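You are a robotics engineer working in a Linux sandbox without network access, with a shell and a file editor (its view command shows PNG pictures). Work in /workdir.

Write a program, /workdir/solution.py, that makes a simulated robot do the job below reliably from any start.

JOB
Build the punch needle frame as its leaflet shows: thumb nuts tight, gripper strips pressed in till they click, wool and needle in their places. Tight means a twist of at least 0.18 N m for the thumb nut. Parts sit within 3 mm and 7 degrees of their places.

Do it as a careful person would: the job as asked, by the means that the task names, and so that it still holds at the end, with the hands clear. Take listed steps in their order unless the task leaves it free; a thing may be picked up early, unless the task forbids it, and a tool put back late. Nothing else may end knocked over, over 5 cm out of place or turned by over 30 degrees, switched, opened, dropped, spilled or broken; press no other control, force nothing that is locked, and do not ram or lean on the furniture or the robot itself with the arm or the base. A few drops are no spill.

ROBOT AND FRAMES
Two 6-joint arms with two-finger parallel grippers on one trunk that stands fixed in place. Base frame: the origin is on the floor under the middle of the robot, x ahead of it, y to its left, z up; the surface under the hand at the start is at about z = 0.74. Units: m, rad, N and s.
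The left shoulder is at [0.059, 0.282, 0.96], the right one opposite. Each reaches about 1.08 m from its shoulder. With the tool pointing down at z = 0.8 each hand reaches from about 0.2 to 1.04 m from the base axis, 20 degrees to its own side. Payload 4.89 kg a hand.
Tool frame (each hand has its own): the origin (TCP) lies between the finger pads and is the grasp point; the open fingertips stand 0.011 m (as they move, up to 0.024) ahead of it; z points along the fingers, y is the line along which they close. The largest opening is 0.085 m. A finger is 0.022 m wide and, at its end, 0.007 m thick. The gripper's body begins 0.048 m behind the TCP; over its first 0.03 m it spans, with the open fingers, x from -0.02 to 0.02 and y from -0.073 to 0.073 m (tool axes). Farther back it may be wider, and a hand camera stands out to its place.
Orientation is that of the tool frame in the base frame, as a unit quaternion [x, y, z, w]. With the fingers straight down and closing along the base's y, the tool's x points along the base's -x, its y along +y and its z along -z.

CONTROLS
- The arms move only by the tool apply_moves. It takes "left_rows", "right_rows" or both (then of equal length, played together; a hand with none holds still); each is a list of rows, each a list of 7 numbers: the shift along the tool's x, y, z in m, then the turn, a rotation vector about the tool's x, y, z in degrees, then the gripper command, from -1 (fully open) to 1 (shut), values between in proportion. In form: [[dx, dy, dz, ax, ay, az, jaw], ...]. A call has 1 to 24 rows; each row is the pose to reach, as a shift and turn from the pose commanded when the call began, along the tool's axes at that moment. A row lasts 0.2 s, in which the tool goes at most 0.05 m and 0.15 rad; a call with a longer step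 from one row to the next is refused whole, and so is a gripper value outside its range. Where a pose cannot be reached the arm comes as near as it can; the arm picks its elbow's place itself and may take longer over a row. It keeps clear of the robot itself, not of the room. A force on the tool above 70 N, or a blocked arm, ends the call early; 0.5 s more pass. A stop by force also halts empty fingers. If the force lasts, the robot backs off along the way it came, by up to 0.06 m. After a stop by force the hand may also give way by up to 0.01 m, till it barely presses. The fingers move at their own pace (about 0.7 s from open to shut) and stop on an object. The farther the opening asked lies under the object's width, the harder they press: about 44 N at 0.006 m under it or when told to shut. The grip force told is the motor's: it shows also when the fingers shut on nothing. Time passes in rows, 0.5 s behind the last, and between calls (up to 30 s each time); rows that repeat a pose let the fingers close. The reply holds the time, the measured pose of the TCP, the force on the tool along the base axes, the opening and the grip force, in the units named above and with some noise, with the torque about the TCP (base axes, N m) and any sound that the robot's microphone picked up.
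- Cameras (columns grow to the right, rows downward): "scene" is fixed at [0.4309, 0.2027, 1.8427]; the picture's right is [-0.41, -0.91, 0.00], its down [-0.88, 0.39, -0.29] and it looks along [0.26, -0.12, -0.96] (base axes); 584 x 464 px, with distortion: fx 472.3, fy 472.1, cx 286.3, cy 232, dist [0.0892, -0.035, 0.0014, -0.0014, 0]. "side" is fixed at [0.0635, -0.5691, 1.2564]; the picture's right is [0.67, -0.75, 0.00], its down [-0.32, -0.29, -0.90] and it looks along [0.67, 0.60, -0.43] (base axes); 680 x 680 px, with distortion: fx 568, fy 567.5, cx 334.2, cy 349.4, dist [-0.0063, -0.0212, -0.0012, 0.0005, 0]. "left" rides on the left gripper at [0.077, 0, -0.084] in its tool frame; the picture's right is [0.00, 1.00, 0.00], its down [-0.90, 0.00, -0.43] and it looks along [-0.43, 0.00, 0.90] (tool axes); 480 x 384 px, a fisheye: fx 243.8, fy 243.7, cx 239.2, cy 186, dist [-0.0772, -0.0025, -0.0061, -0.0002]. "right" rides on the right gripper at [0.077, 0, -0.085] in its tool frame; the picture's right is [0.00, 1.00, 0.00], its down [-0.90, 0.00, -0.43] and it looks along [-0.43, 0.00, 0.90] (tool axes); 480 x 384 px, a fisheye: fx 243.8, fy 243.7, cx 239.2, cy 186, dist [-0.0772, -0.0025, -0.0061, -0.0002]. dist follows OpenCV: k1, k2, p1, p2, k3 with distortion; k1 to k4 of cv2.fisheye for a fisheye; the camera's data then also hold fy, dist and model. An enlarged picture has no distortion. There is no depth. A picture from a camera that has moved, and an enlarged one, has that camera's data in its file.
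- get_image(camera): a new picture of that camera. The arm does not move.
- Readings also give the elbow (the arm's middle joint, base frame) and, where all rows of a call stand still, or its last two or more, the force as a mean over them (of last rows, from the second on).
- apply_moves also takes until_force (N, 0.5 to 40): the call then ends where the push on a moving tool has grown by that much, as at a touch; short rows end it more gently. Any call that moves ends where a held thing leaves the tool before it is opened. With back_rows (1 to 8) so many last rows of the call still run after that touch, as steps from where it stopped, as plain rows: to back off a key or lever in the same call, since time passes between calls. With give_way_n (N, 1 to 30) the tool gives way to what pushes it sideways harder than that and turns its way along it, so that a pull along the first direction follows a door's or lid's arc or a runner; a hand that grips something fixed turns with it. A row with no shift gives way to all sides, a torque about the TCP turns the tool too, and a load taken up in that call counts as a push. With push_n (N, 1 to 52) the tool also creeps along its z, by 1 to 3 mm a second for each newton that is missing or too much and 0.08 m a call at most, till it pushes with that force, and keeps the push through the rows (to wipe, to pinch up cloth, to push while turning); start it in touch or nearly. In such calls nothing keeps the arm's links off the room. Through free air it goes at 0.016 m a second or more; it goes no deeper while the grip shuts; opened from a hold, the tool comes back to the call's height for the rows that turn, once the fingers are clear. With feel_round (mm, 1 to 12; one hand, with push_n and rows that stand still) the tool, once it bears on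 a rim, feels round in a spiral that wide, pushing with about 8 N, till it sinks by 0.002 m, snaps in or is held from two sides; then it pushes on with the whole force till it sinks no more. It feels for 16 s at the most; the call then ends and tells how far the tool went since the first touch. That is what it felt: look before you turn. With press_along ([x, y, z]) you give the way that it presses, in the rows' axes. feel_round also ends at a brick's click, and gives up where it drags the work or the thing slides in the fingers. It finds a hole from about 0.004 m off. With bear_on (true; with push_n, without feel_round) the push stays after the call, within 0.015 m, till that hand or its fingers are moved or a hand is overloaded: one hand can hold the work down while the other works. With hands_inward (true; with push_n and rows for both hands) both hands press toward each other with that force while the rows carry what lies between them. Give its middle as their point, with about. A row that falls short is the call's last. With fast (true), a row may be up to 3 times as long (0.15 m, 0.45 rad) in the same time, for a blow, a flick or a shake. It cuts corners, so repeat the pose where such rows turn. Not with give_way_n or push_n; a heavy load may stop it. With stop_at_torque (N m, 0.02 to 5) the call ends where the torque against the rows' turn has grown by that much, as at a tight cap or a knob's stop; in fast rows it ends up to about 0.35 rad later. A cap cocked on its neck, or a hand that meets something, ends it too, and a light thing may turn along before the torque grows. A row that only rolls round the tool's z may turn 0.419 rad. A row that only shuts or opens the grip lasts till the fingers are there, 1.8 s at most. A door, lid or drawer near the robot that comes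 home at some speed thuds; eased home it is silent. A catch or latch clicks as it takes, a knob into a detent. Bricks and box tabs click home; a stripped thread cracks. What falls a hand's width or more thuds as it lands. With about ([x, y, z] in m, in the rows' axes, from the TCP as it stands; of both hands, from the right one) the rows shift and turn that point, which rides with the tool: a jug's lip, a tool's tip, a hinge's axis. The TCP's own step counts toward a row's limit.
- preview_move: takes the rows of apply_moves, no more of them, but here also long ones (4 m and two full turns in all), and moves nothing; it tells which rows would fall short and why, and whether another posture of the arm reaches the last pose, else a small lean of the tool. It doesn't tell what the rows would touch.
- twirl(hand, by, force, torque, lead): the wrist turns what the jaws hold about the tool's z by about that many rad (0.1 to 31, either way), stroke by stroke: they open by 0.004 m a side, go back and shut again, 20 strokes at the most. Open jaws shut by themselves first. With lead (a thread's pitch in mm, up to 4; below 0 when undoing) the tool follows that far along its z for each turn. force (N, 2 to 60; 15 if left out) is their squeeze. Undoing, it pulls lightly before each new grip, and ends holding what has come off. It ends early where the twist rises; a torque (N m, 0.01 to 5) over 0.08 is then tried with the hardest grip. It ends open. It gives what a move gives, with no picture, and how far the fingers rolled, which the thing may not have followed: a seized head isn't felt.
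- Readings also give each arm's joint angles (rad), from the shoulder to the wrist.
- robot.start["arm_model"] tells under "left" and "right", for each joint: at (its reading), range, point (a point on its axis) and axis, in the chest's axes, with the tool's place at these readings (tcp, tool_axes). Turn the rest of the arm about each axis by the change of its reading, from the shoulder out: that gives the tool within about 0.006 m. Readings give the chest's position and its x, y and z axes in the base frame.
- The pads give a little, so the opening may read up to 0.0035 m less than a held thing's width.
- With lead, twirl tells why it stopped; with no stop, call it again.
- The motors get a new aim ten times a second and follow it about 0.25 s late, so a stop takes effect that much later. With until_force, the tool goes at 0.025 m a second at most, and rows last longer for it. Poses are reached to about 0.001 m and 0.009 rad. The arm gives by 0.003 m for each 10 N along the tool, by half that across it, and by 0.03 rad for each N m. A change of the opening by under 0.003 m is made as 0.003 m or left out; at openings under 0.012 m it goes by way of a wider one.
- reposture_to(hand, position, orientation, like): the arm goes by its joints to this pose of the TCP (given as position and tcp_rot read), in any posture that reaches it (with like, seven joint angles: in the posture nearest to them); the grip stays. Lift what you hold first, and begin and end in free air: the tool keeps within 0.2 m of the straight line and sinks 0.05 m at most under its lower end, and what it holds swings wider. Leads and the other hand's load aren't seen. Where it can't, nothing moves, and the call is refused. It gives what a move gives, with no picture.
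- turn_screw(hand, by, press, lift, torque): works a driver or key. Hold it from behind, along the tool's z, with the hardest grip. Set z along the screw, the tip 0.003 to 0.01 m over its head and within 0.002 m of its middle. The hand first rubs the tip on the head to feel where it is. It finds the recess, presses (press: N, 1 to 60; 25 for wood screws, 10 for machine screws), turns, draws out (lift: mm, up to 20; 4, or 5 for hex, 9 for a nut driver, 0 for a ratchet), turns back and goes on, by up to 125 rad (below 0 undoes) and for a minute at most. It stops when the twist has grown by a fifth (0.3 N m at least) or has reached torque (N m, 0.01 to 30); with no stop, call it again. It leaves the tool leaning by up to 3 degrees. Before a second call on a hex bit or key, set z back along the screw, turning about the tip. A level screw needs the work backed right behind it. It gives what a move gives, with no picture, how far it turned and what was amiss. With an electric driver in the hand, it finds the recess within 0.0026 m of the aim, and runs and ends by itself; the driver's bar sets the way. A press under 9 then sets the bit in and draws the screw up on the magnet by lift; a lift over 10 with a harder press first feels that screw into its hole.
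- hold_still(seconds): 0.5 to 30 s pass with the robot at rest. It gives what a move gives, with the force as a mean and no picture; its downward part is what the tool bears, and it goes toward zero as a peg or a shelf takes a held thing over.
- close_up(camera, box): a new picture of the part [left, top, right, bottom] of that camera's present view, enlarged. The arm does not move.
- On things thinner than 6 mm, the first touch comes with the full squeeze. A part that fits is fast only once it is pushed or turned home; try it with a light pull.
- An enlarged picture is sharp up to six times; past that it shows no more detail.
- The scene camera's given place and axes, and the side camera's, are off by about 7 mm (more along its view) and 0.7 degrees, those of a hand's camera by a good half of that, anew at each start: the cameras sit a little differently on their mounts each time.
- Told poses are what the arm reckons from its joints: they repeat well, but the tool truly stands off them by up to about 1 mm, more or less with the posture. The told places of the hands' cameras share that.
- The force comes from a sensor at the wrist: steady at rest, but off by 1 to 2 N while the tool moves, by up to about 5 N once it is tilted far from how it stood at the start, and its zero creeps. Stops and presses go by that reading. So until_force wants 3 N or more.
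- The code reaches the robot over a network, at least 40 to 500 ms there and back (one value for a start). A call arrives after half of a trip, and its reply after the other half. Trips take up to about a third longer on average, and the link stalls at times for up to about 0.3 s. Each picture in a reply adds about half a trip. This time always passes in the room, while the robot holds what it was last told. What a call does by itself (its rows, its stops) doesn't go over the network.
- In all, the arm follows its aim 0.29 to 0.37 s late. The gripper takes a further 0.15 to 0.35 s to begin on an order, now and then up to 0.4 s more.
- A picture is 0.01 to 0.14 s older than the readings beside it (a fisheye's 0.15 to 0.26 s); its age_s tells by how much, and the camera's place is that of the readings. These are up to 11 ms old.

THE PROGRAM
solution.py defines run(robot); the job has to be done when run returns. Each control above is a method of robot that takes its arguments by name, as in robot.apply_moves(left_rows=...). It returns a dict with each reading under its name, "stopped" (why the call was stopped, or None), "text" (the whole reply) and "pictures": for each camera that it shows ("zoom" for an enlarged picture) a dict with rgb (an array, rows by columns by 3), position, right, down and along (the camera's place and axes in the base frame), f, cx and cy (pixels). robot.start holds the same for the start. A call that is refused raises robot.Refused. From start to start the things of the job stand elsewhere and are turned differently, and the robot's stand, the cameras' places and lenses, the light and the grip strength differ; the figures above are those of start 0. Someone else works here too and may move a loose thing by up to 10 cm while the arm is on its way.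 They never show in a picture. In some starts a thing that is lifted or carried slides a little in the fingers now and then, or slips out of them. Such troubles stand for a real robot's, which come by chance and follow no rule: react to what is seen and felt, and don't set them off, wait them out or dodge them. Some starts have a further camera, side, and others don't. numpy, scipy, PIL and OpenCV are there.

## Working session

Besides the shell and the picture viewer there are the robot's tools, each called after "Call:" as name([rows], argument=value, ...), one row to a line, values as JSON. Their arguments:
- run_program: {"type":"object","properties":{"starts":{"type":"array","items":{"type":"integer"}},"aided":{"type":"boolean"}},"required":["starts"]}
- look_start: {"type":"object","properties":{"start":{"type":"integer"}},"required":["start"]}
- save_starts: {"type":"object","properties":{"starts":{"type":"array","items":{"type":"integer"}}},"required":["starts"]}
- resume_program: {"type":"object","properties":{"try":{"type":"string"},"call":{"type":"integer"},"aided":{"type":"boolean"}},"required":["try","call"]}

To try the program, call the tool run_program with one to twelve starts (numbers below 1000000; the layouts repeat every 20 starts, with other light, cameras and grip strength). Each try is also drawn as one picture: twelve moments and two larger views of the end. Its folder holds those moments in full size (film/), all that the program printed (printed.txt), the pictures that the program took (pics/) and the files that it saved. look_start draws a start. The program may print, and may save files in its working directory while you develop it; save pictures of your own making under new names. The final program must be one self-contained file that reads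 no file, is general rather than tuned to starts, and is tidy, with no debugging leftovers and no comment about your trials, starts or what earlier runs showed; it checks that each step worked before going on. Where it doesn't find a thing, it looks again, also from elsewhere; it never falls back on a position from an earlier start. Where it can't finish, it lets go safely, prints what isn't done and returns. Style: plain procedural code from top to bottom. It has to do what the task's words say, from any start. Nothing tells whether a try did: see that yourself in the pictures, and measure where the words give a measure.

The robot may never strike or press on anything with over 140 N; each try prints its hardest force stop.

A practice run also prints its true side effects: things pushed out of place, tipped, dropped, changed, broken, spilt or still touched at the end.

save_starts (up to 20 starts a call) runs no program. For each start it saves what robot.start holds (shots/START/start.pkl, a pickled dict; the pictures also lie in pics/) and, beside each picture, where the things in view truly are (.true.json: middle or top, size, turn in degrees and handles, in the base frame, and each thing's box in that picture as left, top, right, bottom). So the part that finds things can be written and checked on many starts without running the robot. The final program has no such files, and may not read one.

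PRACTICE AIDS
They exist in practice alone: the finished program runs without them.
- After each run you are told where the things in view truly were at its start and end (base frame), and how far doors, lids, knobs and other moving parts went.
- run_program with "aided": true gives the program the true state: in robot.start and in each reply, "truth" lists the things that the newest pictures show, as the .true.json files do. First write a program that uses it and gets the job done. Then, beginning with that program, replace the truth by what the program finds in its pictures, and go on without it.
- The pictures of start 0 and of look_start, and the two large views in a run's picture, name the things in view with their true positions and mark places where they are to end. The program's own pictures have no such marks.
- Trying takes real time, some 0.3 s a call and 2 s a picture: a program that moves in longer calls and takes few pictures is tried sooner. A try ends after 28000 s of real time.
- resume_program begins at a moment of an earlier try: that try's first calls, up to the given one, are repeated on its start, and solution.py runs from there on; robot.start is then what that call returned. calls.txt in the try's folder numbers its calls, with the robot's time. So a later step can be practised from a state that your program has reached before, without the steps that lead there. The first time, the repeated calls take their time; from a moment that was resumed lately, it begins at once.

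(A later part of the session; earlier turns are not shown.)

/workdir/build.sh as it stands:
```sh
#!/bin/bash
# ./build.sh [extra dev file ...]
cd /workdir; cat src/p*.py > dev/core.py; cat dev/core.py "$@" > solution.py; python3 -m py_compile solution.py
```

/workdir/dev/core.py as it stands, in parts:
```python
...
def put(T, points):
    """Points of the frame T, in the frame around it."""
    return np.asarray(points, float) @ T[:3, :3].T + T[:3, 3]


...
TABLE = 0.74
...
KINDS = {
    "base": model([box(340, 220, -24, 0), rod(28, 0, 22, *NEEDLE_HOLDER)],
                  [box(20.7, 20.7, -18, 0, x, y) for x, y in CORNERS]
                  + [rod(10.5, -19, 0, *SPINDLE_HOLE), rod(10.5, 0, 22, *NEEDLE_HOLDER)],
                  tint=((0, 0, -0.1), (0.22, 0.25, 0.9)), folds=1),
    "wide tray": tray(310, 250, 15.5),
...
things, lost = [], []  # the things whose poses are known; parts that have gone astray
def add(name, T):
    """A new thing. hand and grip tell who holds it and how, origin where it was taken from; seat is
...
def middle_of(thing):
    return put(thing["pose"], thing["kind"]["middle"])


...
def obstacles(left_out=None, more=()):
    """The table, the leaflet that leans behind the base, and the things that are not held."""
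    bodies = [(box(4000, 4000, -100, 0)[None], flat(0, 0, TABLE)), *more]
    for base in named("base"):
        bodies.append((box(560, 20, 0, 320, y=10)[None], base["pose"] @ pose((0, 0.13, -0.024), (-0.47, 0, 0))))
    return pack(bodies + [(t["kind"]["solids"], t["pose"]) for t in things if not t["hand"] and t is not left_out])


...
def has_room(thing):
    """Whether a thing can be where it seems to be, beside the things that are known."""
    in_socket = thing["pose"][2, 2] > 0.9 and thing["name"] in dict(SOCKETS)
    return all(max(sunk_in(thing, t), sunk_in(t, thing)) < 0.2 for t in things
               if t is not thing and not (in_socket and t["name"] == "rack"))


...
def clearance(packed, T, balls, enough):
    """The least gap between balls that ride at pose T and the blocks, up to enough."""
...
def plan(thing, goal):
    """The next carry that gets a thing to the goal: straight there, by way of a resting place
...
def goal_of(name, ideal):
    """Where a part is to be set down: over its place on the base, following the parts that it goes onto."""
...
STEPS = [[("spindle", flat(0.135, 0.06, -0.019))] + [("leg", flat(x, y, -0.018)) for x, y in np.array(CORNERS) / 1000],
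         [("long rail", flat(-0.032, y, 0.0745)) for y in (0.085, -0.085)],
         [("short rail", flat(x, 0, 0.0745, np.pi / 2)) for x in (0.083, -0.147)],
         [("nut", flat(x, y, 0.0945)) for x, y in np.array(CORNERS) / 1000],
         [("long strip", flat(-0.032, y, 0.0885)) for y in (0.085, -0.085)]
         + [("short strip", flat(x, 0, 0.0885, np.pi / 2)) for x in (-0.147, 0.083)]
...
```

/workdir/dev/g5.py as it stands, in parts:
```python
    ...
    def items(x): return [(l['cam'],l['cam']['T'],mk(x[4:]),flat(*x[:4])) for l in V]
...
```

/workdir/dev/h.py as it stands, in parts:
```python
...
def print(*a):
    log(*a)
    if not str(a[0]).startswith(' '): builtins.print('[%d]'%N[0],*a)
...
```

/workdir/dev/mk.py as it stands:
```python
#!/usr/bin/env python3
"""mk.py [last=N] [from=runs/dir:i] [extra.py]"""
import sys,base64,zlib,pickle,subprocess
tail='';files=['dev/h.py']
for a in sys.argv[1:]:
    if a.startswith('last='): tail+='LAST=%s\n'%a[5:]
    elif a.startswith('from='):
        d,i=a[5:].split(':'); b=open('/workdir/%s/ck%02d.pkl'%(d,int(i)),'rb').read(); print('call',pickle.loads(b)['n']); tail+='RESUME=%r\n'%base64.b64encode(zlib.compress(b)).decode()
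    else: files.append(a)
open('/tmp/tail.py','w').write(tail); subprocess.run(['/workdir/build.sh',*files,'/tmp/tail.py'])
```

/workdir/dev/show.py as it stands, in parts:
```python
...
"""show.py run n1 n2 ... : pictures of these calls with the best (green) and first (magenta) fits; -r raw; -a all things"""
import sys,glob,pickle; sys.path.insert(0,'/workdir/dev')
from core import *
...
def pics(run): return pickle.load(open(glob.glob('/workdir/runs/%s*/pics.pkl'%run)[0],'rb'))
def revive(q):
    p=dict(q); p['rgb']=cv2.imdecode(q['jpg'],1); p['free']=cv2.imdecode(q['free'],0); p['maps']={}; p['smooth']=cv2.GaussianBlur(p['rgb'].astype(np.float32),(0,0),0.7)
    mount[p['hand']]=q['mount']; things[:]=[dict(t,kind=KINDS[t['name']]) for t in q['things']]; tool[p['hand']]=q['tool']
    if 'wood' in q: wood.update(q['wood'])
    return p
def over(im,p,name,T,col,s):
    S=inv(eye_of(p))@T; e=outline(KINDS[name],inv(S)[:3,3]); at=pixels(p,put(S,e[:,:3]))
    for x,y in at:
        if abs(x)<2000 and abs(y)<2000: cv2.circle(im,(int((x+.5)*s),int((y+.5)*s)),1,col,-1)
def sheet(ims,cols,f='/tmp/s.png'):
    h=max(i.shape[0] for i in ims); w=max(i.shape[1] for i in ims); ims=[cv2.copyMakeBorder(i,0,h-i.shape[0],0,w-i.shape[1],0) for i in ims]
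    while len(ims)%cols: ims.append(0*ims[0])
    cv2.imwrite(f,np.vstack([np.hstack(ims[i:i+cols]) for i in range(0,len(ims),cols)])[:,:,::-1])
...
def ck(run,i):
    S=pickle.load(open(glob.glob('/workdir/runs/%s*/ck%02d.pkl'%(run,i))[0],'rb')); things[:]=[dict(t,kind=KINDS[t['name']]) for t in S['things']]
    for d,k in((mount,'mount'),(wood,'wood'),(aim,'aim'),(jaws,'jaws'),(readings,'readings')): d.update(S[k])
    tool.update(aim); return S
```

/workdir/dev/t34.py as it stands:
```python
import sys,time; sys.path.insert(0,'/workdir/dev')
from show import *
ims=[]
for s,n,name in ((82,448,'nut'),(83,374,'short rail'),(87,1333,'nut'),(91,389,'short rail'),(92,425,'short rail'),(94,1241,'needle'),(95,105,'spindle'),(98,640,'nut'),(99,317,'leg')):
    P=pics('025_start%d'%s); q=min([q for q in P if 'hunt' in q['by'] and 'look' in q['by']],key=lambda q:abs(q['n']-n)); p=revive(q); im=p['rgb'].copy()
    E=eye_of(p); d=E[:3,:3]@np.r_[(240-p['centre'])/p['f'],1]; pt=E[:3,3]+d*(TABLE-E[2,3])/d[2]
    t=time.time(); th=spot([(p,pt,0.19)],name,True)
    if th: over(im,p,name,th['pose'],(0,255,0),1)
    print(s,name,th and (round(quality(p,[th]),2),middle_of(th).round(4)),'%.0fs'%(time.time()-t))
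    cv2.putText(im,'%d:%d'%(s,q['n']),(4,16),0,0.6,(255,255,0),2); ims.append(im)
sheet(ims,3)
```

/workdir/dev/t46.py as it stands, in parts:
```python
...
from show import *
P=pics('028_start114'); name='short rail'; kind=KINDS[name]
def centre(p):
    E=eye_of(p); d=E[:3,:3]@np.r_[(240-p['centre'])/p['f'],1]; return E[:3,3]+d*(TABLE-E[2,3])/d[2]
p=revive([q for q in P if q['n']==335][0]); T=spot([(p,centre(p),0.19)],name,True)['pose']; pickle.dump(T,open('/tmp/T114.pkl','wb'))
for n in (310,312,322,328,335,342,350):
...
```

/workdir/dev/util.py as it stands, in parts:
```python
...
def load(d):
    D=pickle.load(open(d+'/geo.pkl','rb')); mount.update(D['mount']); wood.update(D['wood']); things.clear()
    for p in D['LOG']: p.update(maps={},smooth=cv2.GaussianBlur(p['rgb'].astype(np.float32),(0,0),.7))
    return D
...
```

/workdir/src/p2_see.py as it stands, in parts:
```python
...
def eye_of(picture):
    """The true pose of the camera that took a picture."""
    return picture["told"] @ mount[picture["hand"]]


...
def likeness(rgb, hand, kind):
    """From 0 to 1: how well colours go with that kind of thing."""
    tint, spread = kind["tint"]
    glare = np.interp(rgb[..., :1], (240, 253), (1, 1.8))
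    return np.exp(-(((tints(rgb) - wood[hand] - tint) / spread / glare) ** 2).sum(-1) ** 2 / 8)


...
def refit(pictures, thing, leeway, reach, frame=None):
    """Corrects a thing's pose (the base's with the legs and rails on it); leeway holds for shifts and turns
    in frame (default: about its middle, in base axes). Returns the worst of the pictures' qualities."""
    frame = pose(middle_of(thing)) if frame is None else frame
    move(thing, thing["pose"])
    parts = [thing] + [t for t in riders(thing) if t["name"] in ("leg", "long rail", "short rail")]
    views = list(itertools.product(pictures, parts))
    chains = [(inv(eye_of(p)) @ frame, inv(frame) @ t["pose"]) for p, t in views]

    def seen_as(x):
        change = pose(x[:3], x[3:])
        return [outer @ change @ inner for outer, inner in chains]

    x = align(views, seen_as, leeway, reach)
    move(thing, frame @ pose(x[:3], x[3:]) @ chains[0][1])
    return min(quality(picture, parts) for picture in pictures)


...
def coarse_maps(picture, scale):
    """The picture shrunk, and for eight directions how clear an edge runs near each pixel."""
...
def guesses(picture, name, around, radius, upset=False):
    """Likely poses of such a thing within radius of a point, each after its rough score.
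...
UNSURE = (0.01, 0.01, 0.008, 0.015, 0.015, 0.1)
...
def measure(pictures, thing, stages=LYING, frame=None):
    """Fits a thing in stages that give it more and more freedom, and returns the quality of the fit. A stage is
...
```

```bash
cd /workdir && cat > dev/t47.py <<'E'
import sys,time; sys.path.insert(0,'/workdir/dev')
from show import *
P=pics('028_start114'); name='short rail'; kind=KINDS[name]; T0=pickle.load(open('/tmp/T114.pkl','rb')); m=kind['middle']; print(put(T0,m),T0[:3,0])
def centre(p):
    E=eye_of(p); d=E[:3,:3]@np.r_[(240-p['centre'])/p['f'],1]; return E[:3,3]+d*(TABLE-E[2,3])/d[2]
for n in (322,328,350):
    p=revive([q for q in P if q['n']==n][0]); print(n,centre(p))
    for s,T in guesses(p,name,centre(p),0.19,True):
        if T[2,2]>0.5 and abs(T[2,0])>0.3:
            t=dict(name=name,kind=kind,pose=T); upper = kind["balls"][put(T, kind["hull"])[:, 2] > put(T, kind["middle"])[2]]
            print('  %.2f'%s,((put(T,m)-put(T0,m))*1e3).round(),T[:3,0].round(2),'gap %.3f'%clearance(obstacles(),T,upper,0.05),'refit %.2f'%refit([p],t,UNSURE,0.0033),has_room(t),((middle_of(t)-put(T0,m))*1e3).round())
E
python3 dev/t47.py
```

```text
[0.87740808 0.07493738 0.82394513] [-0.79893579  0.01371298 -0.60125997]
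322 [0.753752   0.10307839 0.74      ]
  0.50 [39. -1.  1.] [ 0.79 -0.11 -0.61] gap -0.002 refit 0.34 True [39. -5. -1.]
  0.49 [ 32. -10. -21.] [-0.92  0.06 -0.39] gap -0.010 refit 0.59 True [ 23.  -7. -14.]
  0.45 [ 52.  -5. -21.] [ 0.9  -0.17 -0.39] gap -0.008 refit 0.30 True [ 55.  -9. -19.]
  0.43 [27. 11.  1.] [ 0.76 -0.22 -0.61] gap 0.011 refit 0.27 True [31.  6.  0.]
328 [0.78010685 0.16448212 0.74      ]
  0.45 [-22.   5.   1.] [ 0.75 -0.28 -0.61] gap 0.010 refit 0.38 True [-22.   4.  -1.]
  0.43 [ 91. 185. -23.] [ 0.33  0.72 -0.61] gap -0.005 refit 0.26 True [ 91. 189. -23.]
  0.39 [-33.   0. -21.] [ 0.89 -0.23 -0.39] gap -0.009 refit 0.36 True [-36.   1. -22.]
  0.36 [ 23. -13. -21.] [-0.91  0.12 -0.39] gap -0.008 refit 0.41 True [ 19.  -8. -12.]
350 [0.84133997 0.08367152 0.74      ]
  0.44 [-110.  100.    1.] [-0.06  0.79 -0.61] gap -0.004 refit 0.39 True [-109.   99.   -1.]
  0.41 [-114.  181.  -21.] [-0.06  0.92 -0.39] gap -0.003 refit 0.00 True [-116.  179.  -21.]
  0.41 [-110.  164.    1.] [-0.06  0.79 -0.61] gap -0.004 refit 0.30 True [-112.  158.   -4.]
  0.39 [113. 169. -45.] [ 0.28  0.88 -0.39] gap -0.002 refit 0.20 True [113. 171. -45.]
```

```bash
cd /workdir && cat > dev/t48.py <<'E'
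import sys,time; sys.path.insert(0,'/workdir/dev')
from show import *
P=pics('028_start114'); name='short rail'; kind=KINDS[name]; T0=pickle.load(open('/tmp/T114.pkl','rb')); m=kind['middle']
ims=[]
for n in (322,328,350):
    p=revive([q for q in P if q['n']==n][0])
    small,clear,free=coarse_maps(p,0.5); a=likeness(small,p['hand'],kind); im=cv2.resize(np.uint8(255*np.dstack([a]*3)),(480,480)); over(im,p,name,T0,(0,255,0),1); ims.append(im)
    for s,T in guesses(p,name,np.r_[put(T0,m)[:2],TABLE],0.008,True):
        if T[2,2]>0.5 and abs(T[2,0])>0.3: print(n,'  %.2f'%s,((put(T,m)-put(T0,m))*1e3).round(),T[:3,0].round(2))
sheet(ims,3)
E
python3 dev/t48.py
```

```text
322   0.46 [-1.  8.  1.] [-0.79  0.11 -0.61]
322   0.35 [ 10.   4. -21.] [-0.9   0.17 -0.39]
322   0.34 [ -6.   8. -21.] [-0.92  0.06 -0.39]
328   0.30 [  2.   8. -21.] [ 0.89 -0.23 -0.39]
328   0.28 [  6.   8. -21.] [-0.92  0.06 -0.39]
328   0.27 [3. 8. 1.] [-0.79  0.06 -0.61]
```

View /tmp/s.png

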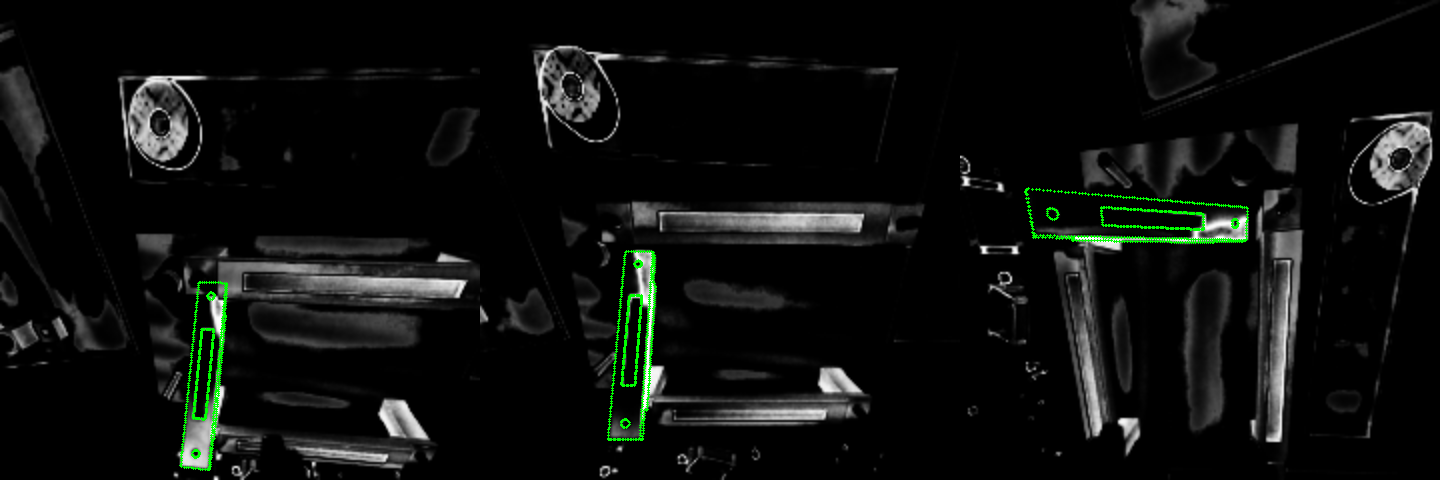

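```bash
cd /workdir && python3 dev/t34.py; python3 - <<'E'
import sys,time; sys.path.insert(0,'/workdir/dev')
from show import *
P=pics('028_start114'); T0=pickle.load(open('/tmp/T114.pkl','rb'))
S=ck('028_start114',7)
p=revive([q for q in P if q['n']==335][0]); t=add('short rail',T0); print(has_room(t))
V=[revive(q) for q in P if q['n'] in (338,340)]; things[:]=[x for x in things if not(x['name']=='short rail' and norm(middle_of(x)-middle_of(t))<0.1)]; t=add('short rail',T0)
print(measure(V,t),middle_of(t))
goal=goal_of('short rail',STEPS[2][0][1]); w=plan(t,goal); print(w and {k:v for k,v in w.items() if k in('cost','hand','opening','second')}, w and w['goal'] is goal, w and (w['twin']@w['grasp'])[:3,2])
E
```

```text
82 nut (np.float64(0.66), array([0.7809, 0.3523, 0.867 ])) 4s
83 short rail (np.float64(0.88), array([0.6631, 0.2329, 0.8629])) 10s
87 nut (np.float64(0.97), array([0.4625, 0.0078, 0.7909])) 4s
91 short rail (np.float64(0.84), array([0.6814, 0.3284, 0.8696])) 9s
92 short rail (np.float64(0.87), array([0.7804, 0.2269, 0.8642])) 10s
94 needle (np.float64(0.83), array([ 0.8211, -0.028 ,  0.7504])) 5s
95 spindle (np.float64(0.81), array([ 0.5514, -0.1008,  0.7619])) 6s
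98 nut (np.float64(0.84), array([0.6534, 0.0429, 0.863 ])) 5s
99 leg (np.float64(0.91), array([ 0.6459, -0.0775,  0.7651])) 6s
True
0.7147487129993356 [0.87702141 0.07513458 0.82387636]
{'cost': np.float64(0.7263774062641145), 'hand': 'left', 'opening': np.float64(0.041999999999999996), 'second': None} True [ 0.60120528 -0.00505114 -0.79907865]
```

```bash
cd /workdir && cat >> dev/h.py <<'E'
_click_in=click_in
def click_in(strip):
    global VERBOSE
    VERBOSE=True
    try: _click_in(strip)
    finally: VERBOSE=False
E
python3 dev/mk.py && awk 'length>120' src/*.py | head
```

```text
(no output)
```

Call:
run_program(starts=[114,121,108,124,125,126,127,128,129,130,131,132])

```text
start 114: the program ran to its end; ended at 2002 s after 908 calls; force stops 0; side effects: none; picture: runs/029_start114/film.png
truly, at the start (base frame, m): frame base middle [0.856, 0.161, 0.763], turned -91.0 degrees; frame leg middle [0.674, -0.284, 0.813], turned -80.0 degrees; frame leg middle [0.745, -0.272, 0.813], turned -80.0 degrees; frame leg middle [0.816, -0.259, 0.813], turned -80.0 degrees; frame leg middle [0.886, -0.247, 0.813], turned -80.0 degrees; long rail middle [0.746, 0.59, 0.756], turned 1.0 degrees; long rail middle [0.747, 0.532, 0.756], turned 1.0 degrees; short rail middle [0.748, 0.474, 0.756], turned 1.0 degrees; short rail middle [0.749, 0.416, 0.756], turned 1.0 degrees; wool spindle middle [0.862, -0.15, 0.791], turned -80.0 degrees; rug wool cake middle [0.665, 0.038, 0.767], turned -92.0 degrees; rug needle middle [0.869, -0.194, 0.809], turned -80.0 degrees; thumb nut middle [0.618, 0.295, 0.748], turned 72.0 degrees; thumb nut middle [0.673, 0.235, 0.754], turned -92.0 degrees; thumb nut middle [0.671, 0.177, 0.754], turned -92.0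 degrees; thumb nut middle [0.669, 0.119, 0.754], turned -92.0 degrees
truly, at the end (base frame, m): frame base middle [0.856, 0.161, 0.763], turned -91.0 degrees; frame leg middle [0.77, 0.079, 0.809], turned -93.0 degrees; frame leg middle [0.773, 0.309, 0.809], turned -3.0 degrees; frame leg middle [0.94, 0.077, 0.809], turned -3.0 degrees; frame leg middle [0.943, 0.307, 0.809], turned -2.0 degrees; long rail middle [0.771, 0.194, 0.849], turned -91.0 degrees; long rail middle [0.942, 0.193, 0.849], turned -90.0 degrees; short rail middle [0.858, 0.308, 0.849], turned 0.0 degrees; short rail middle [0.855, 0.078, 0.849], turned 0.0 degrees; wool spindle middle [0.914, 0.025, 0.787], turned -1.0 degrees; rug wool cake middle [0.914, 0.025, 0.785], turned -63.0 degrees; rug needle middle [0.795, 0.027, 0.809], turned -121.0 degrees; thumb nut middle [0.773, 0.309, 0.867], turned 51.0 degrees; thumb nut middle [0.943, 0.307, 0.867], turned -111.0 degrees; thumb nut middle [0.77, 0.079, 0.867], turned -109.0 degrees; thumb nut middle [0.94, 0.077, 0.867], turned -57.0 degrees
[217] Setback: the long rail has slipped out.
[439] Setback: the fingers met something on their way to the nut.
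[907] DONE 19 4134s

start 121: the program ran to its end; ended at 2030 s after 826 calls; force stops 0; side effects: none; picture: runs/029_start121/film.png
truly, at the start (base frame, m): frame base middle [0.757, 0.162, 0.763], turned -91.0 degrees; frame leg middle [0.595, -0.271, 0.813], turned -83.0 degrees; frame leg middle [0.667, -0.262, 0.813], turned -83.0 degrees; frame leg middle [0.738, -0.253, 0.813], turned -83.0 degrees; frame leg middle [0.81, -0.245, 0.813], turned -83.0 degrees; long rail middle [0.721, 0.601, 0.756], turned -10.0 degrees; long rail middle [0.711, 0.544, 0.756], turned -10.0 degrees; short rail middle [0.701, 0.487, 0.756], turned -10.0 degrees; short rail middle [0.691, 0.43, 0.756], turned -10.0 degrees; wool spindle middle [0.79, -0.146, 0.791], turned -83.0 degrees; rug wool cake middle [0.543, 0.056, 0.767], turned -98.0 degrees; rug needle middle [0.795, -0.191, 0.809], turned -83.0 degrees; thumb nut middle [0.565, 0.325, 0.754], turned 10.0 degrees; thumb nut middle [0.564, 0.262, 0.754], turned -10.0 degrees; thumb nut middle [0.587, 0.21, 0.754], turned 118.0 degrees; thumb nut middle [0.555, 0.136, 0.754], turned -98.0 degrees
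truly, at the end (base frame, m): frame base middle [0.757, 0.161, 0.763], turned -91.0 degrees; frame leg middle [0.672, 0.079, 0.809], turned -93.0 degrees; frame leg middle [0.674, 0.309, 0.809], turned -2.0 degrees; frame leg middle [0.842, 0.077, 0.809], turned -93.0 degrees; frame leg middle [0.844, 0.307, 0.809], turned -3.0 degrees; long rail middle [0.672, 0.193, 0.849], turned -91.0 degrees; long rail middle [0.842, 0.193, 0.849], turned -91.0 degrees; short rail middle [0.758, 0.308, 0.849], turned 0.0 degrees; short rail middle [0.756, 0.078, 0.849], turned 0.0 degrees; wool spindle middle [0.816, 0.025, 0.787], turned -121.0 degrees; rug wool cake middle [0.816, 0.024, 0.785], turned -159.0 degrees; rug needle middle [0.696, 0.026, 0.809], turned -120.0 degrees; thumb nut middle [0.674, 0.309, 0.867], turned -12.0 degrees; thumb nut middle [0.672, 0.079, 0.867], turned -60.0 degrees; thumb nut middle [0.844, 0.307, 0.867], turned 98.0 degrees; thumb nut middle [0.842, 0.077, 0.867], turned -88.0 degrees
[643] Setback: the long strip has slipped out.
[825] DONE 19 4021s

start 108: the program ran to its end; ended at 2149 s after 959 calls; force stops 1, the hardest at 70 N; side effects: none; picture: runs/029_start108/film.png
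truly, at the start (base frame, m): frame base middle [0.79, 0.011, 0.763], turned -87.0 degrees; frame leg middle [0.661, -0.412, 0.813], turned -87.0 degrees; frame leg middle [0.733, -0.408, 0.813], turned -87.0 degrees; frame leg middle [0.805, -0.405, 0.813], turned -87.0 degrees; frame leg middle [0.876, -0.402, 0.813], turned -87.0 degrees; long rail middle [0.711, 0.461, 0.756], turned 23.0 degrees; long rail middle [0.734, 0.408, 0.756], turned 23.0 degrees; short rail middle [0.756, 0.354, 0.756], turned 23.0 degrees; short rail middle [0.779, 0.301, 0.756], turned 23.0 degrees; wool spindle middle [0.864, -0.302, 0.791], turned -87.0 degrees; rug wool cake middle [0.602, -0.127, 0.767], turned -175.0 degrees; rug needle middle [0.866, -0.347, 0.809], turned -87.0 degrees; thumb nut middle [0.593, 0.04, 0.754], turned 75.0 degrees; thumb nut middle [0.61, 0.087, 0.754], turned -90.0 degrees; thumb nut middle [0.554, 0.106, 0.748], turned -20.0 degrees; thumb nut middle [0.61, -0.029, 0.754], turned -90.0 degrees
truly, at the end (base frame, m): frame base middle [0.789, 0.011, 0.763], turned -87.0 degrees; frame leg middle [0.708, -0.076, 0.809], turned -89.0 degrees; frame leg middle [0.698, 0.154, 0.809], turned -89.0 degrees; frame leg middle [0.878, -0.068, 0.809], turned -89.0 degrees; frame leg middle [0.868, 0.162, 0.809], turned 1.0 degrees; long rail middle [0.703, 0.039, 0.849], turned -87.0 degrees; long rail middle [0.873, 0.048, 0.849], turned -87.0 degrees; short rail middle [0.783, 0.158, 0.849], turned 3.0 degrees; short rail middle [0.794, -0.072, 0.849], turned 3.0 degrees; wool spindle middle [0.855, -0.121, 0.787], turned -28.0 degrees; rug wool cake middle [0.857, -0.121, 0.785], turned 68.0 degrees; rug needle middle [0.736, -0.127, 0.809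], turned -117.0 degrees; thumb nut middle [0.708, -0.076, 0.867], turned 26.0 degrees; thumb nut middle [0.868, 0.162, 0.867], turned -76.0 degrees; thumb nut middle [0.698, 0.154, 0.867], turned -36.0 degrees; thumb nut middle [0.878, -0.068, 0.867], turned -136.0 degrees
[272] Setback: the short rail has slipped out.
[314] Setback: the right hand has no clear way.
[338] Setback: the right hand has no clear way.
[835] Setback: the short strip has slipped out.
[958] DONE 19 4265s

start 124: the program ran to its end; ended at 1924 s after 840 calls; force stops 0; side effects: none; picture: runs/029_start124/film.png
truly, at the start (base frame, m): frame base middle [0.698, 0.014, 0.763], turned -91.0 degrees; frame leg middle [0.528, -0.396, 0.813], turned -90.0 degrees; frame leg middle [0.6, -0.396, 0.813], turned -90.0 degrees; frame leg middle [0.672, -0.395, 0.813], turned -90.0 degrees; frame leg middle [0.744, -0.395, 0.813], turned -90.0 degrees; long rail middle [0.648, 0.433, 0.756], turned 5.0 degrees; long rail middle [0.653, 0.375, 0.756], turned 5.0 degrees; short rail middle [0.658, 0.318, 0.756], turned 5.0 degrees; short rail middle [0.663, 0.26, 0.756], turned 5.0 degrees; wool spindle middle [0.735, -0.295, 0.791], turned -90.0 degrees; rug wool cake middle [0.511, -0.098, 0.767], turned -91.0 degrees; rug needle middle [0.735, -0.34, 0.809], turned -90.0 degrees; thumb nut middle [0.457, 0.107, 0.748], turned 43.0 degrees; thumb nut middle [0.515, 0.099, 0.754], turned -91.0 degrees; thumb nut middle [0.513, 0.041, 0.754], turned -91.0 degrees; thumb nut middle [0.512, -0.017, 0.754], turned -91.0 degrees
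truly, at the end (base frame, m): frame base middle [0.699, 0.013, 0.763], turned -91.0 degrees; frame leg middle [0.613, -0.068, 0.809], turned -93.0 degrees; frame leg middle [0.616, 0.161, 0.809], turned -93.0 degrees; frame leg middle [0.783, -0.071, 0.809], turned -92.0 degrees; frame leg middle [0.786, 0.159, 0.809], turned -3.0 degrees; long rail middle [0.614, 0.047, 0.849], turned -91.0 degrees; long rail middle [0.784, 0.044, 0.849], turned -91.0 degrees; short rail middle [0.702, 0.161, 0.849], turned -1.0 degrees; short rail middle [0.697, -0.07, 0.849], turned -1.0 degrees; wool spindle middle [0.757, -0.122, 0.787], turned -34.0 degrees; rug wool cake middle [0.758, -0.123, 0.785], turned -153.0 degrees; rug needle middle [0.636, -0.121, 0.809], turned -121.0 degrees; thumb nut middle [0.613, -0.068, 0.867], turned -7.0 degrees; thumb nut middle [0.786, 0.159, 0.867], turned -84.0 degrees; thumb nut middle [0.616, 0.161, 0.867], turned -114.0 degrees; thumb nut middle [0.783, -0.071, 0.867], turned -113.0 degrees
[839] DONE 19 4007s

start 125: the program ran to its end; ended at 1971 s after 859 calls; force stops 0; side effects: none; picture: runs/029_start125/film.png
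truly, at the start (base frame, m): frame base middle [0.631, 0.108, 0.763], turned -90.0 degrees; frame leg middle [0.47, -0.325, 0.813], turned -83.0 degrees; frame leg middle [0.541, -0.316, 0.813], turned -83.0 degrees; frame leg middle [0.613, -0.307, 0.813], turned -83.0 degrees; frame leg middle [0.684, -0.299, 0.813], turned -83.0 degrees; long rail middle [0.572, 0.541, 0.756], turned 7.0 degrees; long rail middle [0.579, 0.483, 0.756], turned 7.0 degrees; short rail middle [0.585, 0.426, 0.756], turned 7.0 degrees; short rail middle [0.592, 0.368, 0.756], turned 7.0 degrees; wool spindle middle [0.664, -0.2, 0.791], turned -83.0 degrees; rug wool cake middle [0.46, -0.01, 0.767], turned -90.0 degrees; rug needle middle [0.669, -0.245, 0.809], turned -83.0 degrees; thumb nut middle [0.46, 0.245, 0.754], turned -90.0 degrees; thumb nut middle [0.476, 0.119, 0.754], turned -135.0 degrees; thumb nut middle [0.402, 0.06, 0.748], turned -170.0 degrees; thumb nut middle [0.466, 0.182, 0.754], turned -162.0 degrees
truly, at the end (base frame, m): frame base middle [0.631, 0.107, 0.763], turned -90.0 degrees; frame leg middle [0.546, 0.024, 0.809], turned -92.0 degrees; frame leg middle [0.545, 0.254, 0.809], turned -2.0 degrees; frame leg middle [0.716, 0.024, 0.809], turned -92.0 degrees; frame leg middle [0.715, 0.254, 0.809], turned -2.0 degrees; long rail middle [0.545, 0.139, 0.849], turned -90.0 degrees; long rail middle [0.716, 0.14, 0.849], turned -90.0 degrees; short rail middle [0.631, 0.254, 0.849], turned 0.0 degrees; short rail middle [0.631, 0.024, 0.849], turned 1.0 degrees; wool spindle middle [0.691, -0.028, 0.787], turned -59.0 degrees; rug wool cake middle [0.692, -0.027, 0.785], turned -150.0 degrees; rug needle middle [0.571, -0.028, 0.809], turned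 -120.0 degrees; thumb nut middle [0.715, 0.254, 0.867], turned -107.0 degrees; thumb nut middle [0.716, 0.024, 0.867], turned 173.0 degrees; thumb nut middle [0.546, 0.024, 0.867], turned 141.0 degrees; thumb nut middle [0.545, 0.254, 0.867], turned 175.0 degrees
[858] DONE 19 4283s

start 126: the program ran to its end; ended at 1870 s after 856 calls; force stops 0; side effects: none; picture: runs/029_start126/film.png
truly, at the start (base frame, m): frame base middle [0.769, 0.161, 0.763], turned -89.0 degrees; frame leg middle [0.559, -0.255, 0.813], turned -86.0 degrees; frame leg middle [0.631, -0.25, 0.813], turned -86.0 degrees; frame leg middle [0.703, -0.246, 0.813], turned -86.0 degrees; frame leg middle [0.775, -0.241, 0.813], turned -86.0 degrees; long rail middle [0.66, 0.607, 0.756], turned 5.0 degrees; long rail middle [0.664, 0.549, 0.756], turned 5.0 degrees; short rail middle [0.669, 0.492, 0.756], turned 5.0 degrees; short rail middle [0.674, 0.434, 0.756], turned 5.0 degrees; wool spindle middle [0.761, -0.142, 0.791], turned -86.0 degrees; rug wool cake middle [0.577, 0.047, 0.767], turned -82.0 degrees; rug needle middle [0.763, -0.187, 0.809], turned -86.0 degrees; thumb nut middle [0.564, 0.289, 0.754], turned 91.0 degrees; thumb nut middle [0.551, 0.243, 0.754], turned -82.0 degrees; thumb nut middle [0.578, 0.2, 0.754], turned 47.0 degrees; thumb nut middle [0.549, 0.107, 0.754], turned 33.0 degrees
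truly, at the end (base frame, m): frame base middle [0.767, 0.162, 0.763], turned -88.0 degrees; frame leg middle [0.685, 0.076, 0.809], turned -90.0 degrees; frame leg middle [0.677, 0.306, 0.809], turned -90.0 degrees; frame leg middle [0.855, 0.082, 0.809], turned 0.0 degrees; frame leg middle [0.847, 0.312, 0.809], turned 0.0 degrees; long rail middle [0.681, 0.191, 0.849], turned -88.0 degrees; long rail middle [0.852, 0.198, 0.849], turned -88.0 degrees; short rail middle [0.762, 0.31, 0.849], turned 2.0 degrees; short rail middle [0.77, 0.08, 0.849], turned 2.0 degrees; wool spindle middle [0.832, 0.029, 0.787], turned -57.0 degrees; rug wool cake middle [0.832, 0.03, 0.785], turned -141.0 degrees; rug needle middle [0.712, 0.025, 0.809], turned -118.0 degrees; thumb nut middle [0.847, 0.312, 0.867], turned 76.0 degrees; thumb nut middle [0.677, 0.306, 0.867], turned -100.0 degrees; thumb nut middle [0.855, 0.082, 0.867], turned 1.0 degrees; thumb nut middle [0.685, 0.076, 0.867], turned -14.0 degrees
[98] Setback: the base did not show where it was.
[118] Setback: the base did not show where it was.
[855] DONE 19 4044s

start 127: the program ran to its end; ended at 1805 s after 801 calls; force stops 0; side effects: none; picture: runs/029_start127/film.png
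truly, at the start (base frame, m): frame base middle [0.629, 0.114, 0.763], turned -91.0 degrees; frame leg middle [0.501, -0.291, 0.813], turned -91.0 degrees; frame leg middle [0.573, -0.292, 0.813], turned -91.0 degrees; frame leg middle [0.645, -0.293, 0.813], turned -91.0 degrees; frame leg middle [0.717, -0.294, 0.813], turned -91.0 degrees; long rail middle [0.592, 0.565, 0.756], turned 5.0 degrees; long rail middle [0.597, 0.507, 0.756], turned 5.0 degrees; short rail middle [0.602, 0.449, 0.756], turned 5.0 degrees; short rail middle [0.608, 0.392, 0.756], turned 5.0 degrees; wool spindle middle [0.71, -0.193, 0.791], turned -91.0 degrees; rug wool cake middle [0.46, -0.01, 0.767], turned -90.0 degrees; rug needle middle [0.71, -0.238, 0.809], turned -91.0 degrees; thumb nut middle [0.473, 0.235, 0.754], turned 166.0 degrees; thumb nut middle [0.47, 0.179, 0.754], turned 17.0 degrees; thumb nut middle [0.46, 0.129, 0.754], turned -90.0 degrees; thumb nut middle [0.461, 0.054, 0.754], turned -145.0 degrees
truly, at the end (base frame, m): frame base middle [0.627, 0.114, 0.763], turned -91.0 degrees; frame leg middle [0.541, 0.032, 0.809], turned -93.0 degrees; frame leg middle [0.544, 0.262, 0.809], turned -3.0 degrees; frame leg middle [0.711, 0.029, 0.809], turned -92.0 degrees; frame leg middle [0.713, 0.26, 0.809], turned 87.0 degrees; long rail middle [0.542, 0.146, 0.849], turned -91.0 degrees; long rail middle [0.712, 0.145, 0.849], turned -91.0 degrees; short rail middle [0.628, 0.261, 0.849], turned -1.0 degrees; short rail middle [0.626, 0.031, 0.849], turned 0.0 degrees; wool spindle middle [0.685, -0.022, 0.787], turned -61.0 degrees; rug wool cake middle [0.684, -0.021, 0.785], turned -150.0 degrees; rug needle middle [0.565, -0.021, 0.809], turned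 -121.0 degrees; thumb nut middle [0.713, 0.26, 0.867], turned 116.0 degrees; thumb nut middle [0.544, 0.262, 0.867], turned 26.0 degrees; thumb nut middle [0.541, 0.032, 0.867], turned -113.0 degrees; thumb nut middle [0.711, 0.029, 0.867], turned -163.0 degrees
[800] DONE 19 3793s

start 128: the program ran to its end; ended at 1770 s after 805 calls; force stops 0; side effects: none; picture: runs/029_start128/film.png
truly, at the start (base frame, m): frame base middle [0.79, 0.011, 0.763], turned -87.0 degrees; frame leg middle [0.661, -0.412, 0.813], turned -87.0 degrees; frame leg middle [0.733, -0.408, 0.813], turned -87.0 degrees; frame leg middle [0.805, -0.405, 0.813], turned -87.0 degrees; frame leg middle [0.876, -0.402, 0.813], turned -87.0 degrees; long rail middle [0.711, 0.461, 0.756], turned 23.0 degrees; long rail middle [0.734, 0.408, 0.756], turned 23.0 degrees; short rail middle [0.756, 0.354, 0.756], turned 23.0 degrees; short rail middle [0.779, 0.301, 0.756], turned 23.0 degrees; wool spindle middle [0.864, -0.302, 0.791], turned -87.0 degrees; rug wool cake middle [0.602, -0.127, 0.767], turned -175.0 degrees; rug needle middle [0.866, -0.347, 0.809], turned -87.0 degrees; thumb nut middle [0.593, 0.04, 0.754], turned 75.0 degrees; thumb nut middle [0.61, 0.087, 0.754], turned -90.0 degrees; thumb nut middle [0.554, 0.106, 0.748], turned -20.0 degrees; thumb nut middle [0.61, -0.029, 0.754], turned -90.0 degrees
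truly, at the end (base frame, m): frame base middle [0.788, 0.01, 0.763], turned -87.0 degrees; frame leg middle [0.707, -0.077, 0.809], turned -88.0 degrees; frame leg middle [0.695, 0.153, 0.809], turned -88.0 degrees; frame leg middle [0.877, -0.068, 0.809], turned -89.0 degrees; frame leg middle [0.864, 0.162, 0.809], turned 1.0 degrees; long rail middle [0.701, 0.038, 0.849], turned -87.0 degrees; long rail middle [0.871, 0.048, 0.849], turned -87.0 degrees; short rail middle [0.779, 0.158, 0.849], turned 3.0 degrees; short rail middle [0.792, -0.072, 0.849], turned 3.0 degrees; wool spindle middle [0.854, -0.122, 0.788], turned -122.0 degrees; rug wool cake middle [0.852, -0.122, 0.785], turned 71.0 degrees; rug needle middle [0.735, -0.128, 0.809], turned -117.0 degrees; thumb nut middle [0.707, -0.077, 0.867], turned 26.0 degrees; thumb nut middle [0.864, 0.162, 0.867], turned -76.0 degrees; thumb nut middle [0.695, 0.153, 0.867], turned -33.0 degrees; thumb nut middle [0.877, -0.068, 0.867], turned -132.0 degrees
[804] DONE 19 3776s

start 129: the program ran to its end; ended at 2060 s after 852 calls; force stops 0; side effects: none; picture: runs/029_start129/film.png
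truly, at the start (base frame, m): frame base middle [0.782, 0.21, 0.763], turned -90.0 degrees; frame leg middle [0.651, -0.223, 0.813], turned -82.0 degrees; frame leg middle [0.722, -0.213, 0.813], turned -82.0 degrees; frame leg middle [0.793, -0.203, 0.813], turned -82.0 degrees; frame leg middle [0.865, -0.193, 0.813], turned -82.0 degrees; long rail middle [0.743, 0.62, 0.756], turned -4.0 degrees; long rail middle [0.74, 0.562, 0.756], turned -4.0 degrees; short rail middle [0.736, 0.504, 0.756], turned -4.0 degrees; short rail middle [0.732, 0.447, 0.756], turned -4.0 degrees; wool spindle middle [0.843, -0.095, 0.791], turned -82.0 degrees; rug wool cake middle [0.616, 0.079, 0.767], turned -36.0 degrees; rug needle middle [0.849, -0.14, 0.809], turned -82.0 degrees; thumb nut middle [0.611, 0.334, 0.754], turned -3.0 degrees; thumb nut middle [0.6, 0.244, 0.754], turned -149.0 degrees; thumb nut middle [0.553, 0.312, 0.748], turned 71.0 degrees; thumb nut middle [0.615, 0.154, 0.754], turned 24.0 degrees
truly, at the end (base frame, m): frame base middle [0.781, 0.211, 0.763], turned -90.0 degrees; frame leg middle [0.695, 0.129, 0.809], turned -93.0 degrees; frame leg middle [0.697, 0.359, 0.809], turned -93.0 degrees; frame leg middle [0.865, 0.127, 0.809], turned -3.0 degrees; frame leg middle [0.867, 0.357, 0.809], turned -2.0 degrees; long rail middle [0.696, 0.243, 0.849], turned -90.0 degrees; long rail middle [0.865, 0.242, 0.849], turned -90.0 degrees; short rail middle [0.781, 0.357, 0.849], turned 0.0 degrees; short rail middle [0.78, 0.127, 0.849], turned 0.0 degrees; wool spindle middle [0.84, 0.075, 0.787], turned -60.0 degrees; rug wool cake middle [0.84, 0.074, 0.785], turned -97.0 degrees; rug needle middle [0.72, 0.076, 0.809], turned -120.0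 degrees; thumb nut middle [0.867, 0.357, 0.867], turned -22.0 degrees; thumb nut middle [0.697, 0.359, 0.867], turned -171.0 degrees; thumb nut middle [0.695, 0.129, 0.867], turned 54.0 degrees; thumb nut middle [0.865, 0.127, 0.867], turned 6.0 degrees
[851] DONE 19 4058s

start 130: the program ran to its end; ended at 2098 s after 870 calls; force stops 0; side effects: none; picture: runs/029_start130/film.png
truly, at the start (base frame, m): frame base middle [0.795, 0.103, 0.763], turned -89.0 degrees; frame leg middle [0.624, -0.295, 0.813], turned -90.0 degrees; frame leg middle [0.696, -0.295, 0.813], turned -90.0 degrees; frame leg middle [0.768, -0.295, 0.813], turned -90.0 degrees; frame leg middle [0.84, -0.295, 0.813], turned -90.0 degrees; long rail middle [0.76, 0.522, 0.756], turned 1.0 degrees; long rail middle [0.761, 0.464, 0.756], turned 1.0 degrees; short rail middle [0.761, 0.406, 0.756], turned 1.0 degrees; short rail middle [0.762, 0.348, 0.756], turned 1.0 degrees; wool spindle middle [0.832, -0.195, 0.791], turned -90.0 degrees; rug wool cake middle [0.6, 0.002, 0.767], turned -93.0 degrees; rug needle middle [0.832, -0.24, 0.809], turned -90.0 degrees; thumb nut middle [0.612, 0.257, 0.754], turned -93.0 degrees; thumb nut middle [0.609, 0.199, 0.754], turned -93.0 degrees; thumb nut middle [0.606, 0.141, 0.754], turned -93.0 degrees; thumb nut middle [0.603, 0.083, 0.754], turned -93.0 degrees
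truly, at the end (base frame, m): frame base middle [0.795, 0.103, 0.763], turned -89.0 degrees; frame leg middle [0.711, 0.018, 0.809], turned -90.0 degrees; frame leg middle [0.706, 0.248, 0.809], turned -91.0 degrees; frame leg middle [0.881, 0.022, 0.809], turned -91.0 degrees; frame leg middle [0.877, 0.252, 0.809], turned 0.0 degrees; long rail middle [0.709, 0.133, 0.849], turned -89.0 degrees; long rail middle [0.88, 0.137, 0.849], turned -89.0 degrees; short rail middle [0.792, 0.251, 0.849], turned 1.0 degrees; short rail middle [0.797, 0.02, 0.849], turned 1.0 degrees; wool spindle middle [0.857, -0.031, 0.787], turned -119.0 degrees; rug wool cake middle [0.857, -0.031, 0.785], turned 148.0 degrees; rug needle middle [0.738, -0.033, 0.809], turned -119.0 degrees; thumb nut middle [0.877, 0.252, 0.867], turned -108.0 degrees; thumb nut middle [0.706, 0.248, 0.867], turned -111.0 degrees; thumb nut middle [0.711, 0.018, 0.867], turned -109.0 degrees; thumb nut middle [0.881, 0.022, 0.867], turned -103.0 degrees
[237] Setback: the fingers missed the long rail.
[869] DONE 19 4147s

start 131: the program ran to its end; ended at 1843 s after 830 calls; force stops 0; side effects: none; picture: runs/029_start131/film.png
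truly, at the start (base frame, m): frame base middle [0.689, 0.204, 0.763], turned -89.0 degrees; frame leg middle [0.512, -0.218, 0.813], turned -86.0 degrees; frame leg middle [0.584, -0.213, 0.813], turned -86.0 degrees; frame leg middle [0.656, -0.208, 0.813], turned -86.0 degrees; frame leg middle [0.728, -0.203, 0.813], turned -86.0 degrees; long rail middle [0.631, 0.665, 0.756], turned 14.0 degrees; long rail middle [0.645, 0.609, 0.756], turned 14.0 degrees; short rail middle [0.66, 0.553, 0.756], turned 14.0 degrees; short rail middle [0.674, 0.497, 0.756], turned 14.0 degrees; wool spindle middle [0.713, -0.104, 0.791], turned -86.0 degrees; rug wool cake middle [0.51, 0.09, 0.767], turned -90.0 degrees; rug needle middle [0.716, -0.149, 0.809], turned -86.0 degrees; thumb nut middle [0.51, 0.345, 0.754], turned -90.0 degrees; thumb nut middle [0.453, 0.321, 0.748], turned -106.0 degrees; thumb nut middle [0.51, 0.229, 0.754], turned -90.0 degrees; thumb nut middle [0.51, 0.171, 0.754], turned -90.0 degrees
truly, at the end (base frame, m): frame base middle [0.689, 0.204, 0.763], turned -89.0 degrees; frame leg middle [0.606, 0.119, 0.809], turned -91.0 degrees; frame leg middle [0.601, 0.349, 0.809], turned -91.0 degrees; frame leg middle [0.776, 0.123, 0.809], turned -91.0 degrees; frame leg middle [0.771, 0.353, 0.809], turned 0.0 degrees; long rail middle [0.603, 0.235, 0.849], turned -89.0 degrees; long rail middle [0.774, 0.239, 0.849], turned -89.0 degrees; short rail middle [0.686, 0.352, 0.849], turned 1.0 degrees; short rail middle [0.691, 0.122, 0.849], turned 1.0 degrees; wool spindle middle [0.751, 0.071, 0.787], turned -59.0 degrees; rug wool cake middle [0.752, 0.07, 0.785], turned -149.0 degrees; rug needle middle [0.632, 0.068, 0.809], turned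 -97.0 degrees; thumb nut middle [0.771, 0.353, 0.867], turned -167.0 degrees; thumb nut middle [0.601, 0.349, 0.867], turned -126.0 degrees; thumb nut middle [0.606, 0.119, 0.867], turned -138.0 degrees; thumb nut middle [0.776, 0.123, 0.867], turned -106.0 degrees
[528] Setback: the fingers met something on their way to the nut.
[829] DONE 19 3774s

start 132: the program ran to its end; ended at 2219 s after 787 calls; force stops 0; side effects: none; picture: runs/029_start132/film.png
truly, at the start (base frame, m): frame base middle [0.801, 0.206, 0.763], turned -88.0 degrees; frame leg middle [0.607, -0.198, 0.813], turned -91.0 degrees; frame leg middle [0.679, -0.199, 0.813], turned -91.0 degrees; frame leg middle [0.751, -0.2, 0.813], turned -91.0 degrees; frame leg middle [0.823, -0.201, 0.813], turned -91.0 degrees; long rail middle [0.725, 0.618, 0.756], turned 2.0 degrees; long rail middle [0.728, 0.56, 0.756], turned 2.0 degrees; short rail middle [0.73, 0.502, 0.756], turned 2.0 degrees; short rail middle [0.733, 0.445, 0.756], turned 2.0 degrees; wool spindle middle [0.817, -0.101, 0.791], turned -91.0 degrees; rug wool cake middle [0.61, 0.09, 0.767], turned -90.0 degrees; rug needle middle [0.816, -0.146, 0.809], turned -91.0 degrees; thumb nut middle [0.61, 0.345, 0.754], turned -90.0 degrees; thumb nut middle [0.624, 0.302, 0.754], turned -8.0 degrees; thumb nut middle [0.593, 0.186, 0.754], turned -156.0 degrees; thumb nut middle [0.553, 0.326, 0.748], turned -129.0 degrees
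truly, at the end (base frame, m): frame base middle [0.801, 0.206, 0.763], turned -88.0 degrees; frame leg middle [0.719, 0.12, 0.809], turned -88.0 degrees; frame leg middle [0.711, 0.349, 0.809], turned -88.0 degrees; frame leg middle [0.889, 0.126, 0.809], turned -88.0 degrees; frame leg middle [0.881, 0.356, 0.809], turned 1.0 degrees; long rail middle [0.745, 0.674, 0.756], turned -11.0 degrees; long rail middle [0.735, 0.617, 0.756], turned -11.0 degrees; short rail middle [0.724, 0.561, 0.756], turned -11.0 degrees; short rail middle [0.714, 0.504, 0.756], turned -11.0 degrees; wool spindle middle [0.939, -0.048, 0.745], turned 149.0 degrees; rug wool cake middle [0.605, 0.19, 0.767], turned -85.0 degrees; rug needle middle [0.816, -0.145, 0.809], turned -91.0 degrees; thumb nut middle [0.585, 0.444, 0.754], turned -85.0 degrees; thumb nut middle [0.602, 0.403, 0.754], turned -3.0 degrees; thumb nut middle [0.58, 0.285, 0.754], turned -152.0 degrees; thumb nut middle [0.54, 0.327, 0.748], turned -131.0 degrees
[46] Setback: the spindle has slipped out.
[205] Setback: there is no way to take the spindle.
[260] Setback: there is no way to take the spindle.
[397] Setback: there is no way to take the spindle.
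[414] Setback: there is no way to take the spindle.
[477] Setback: zero-size array to reduction operation maximum which has no identity.
[539] Setback: there is no way to take the spindle.
[716] Setback: there is no way to take the spindle.
[776] Setback: there is no way to take the spindle.
[786] LEFT ['spindle']
[786] DONE 4 3281s
```

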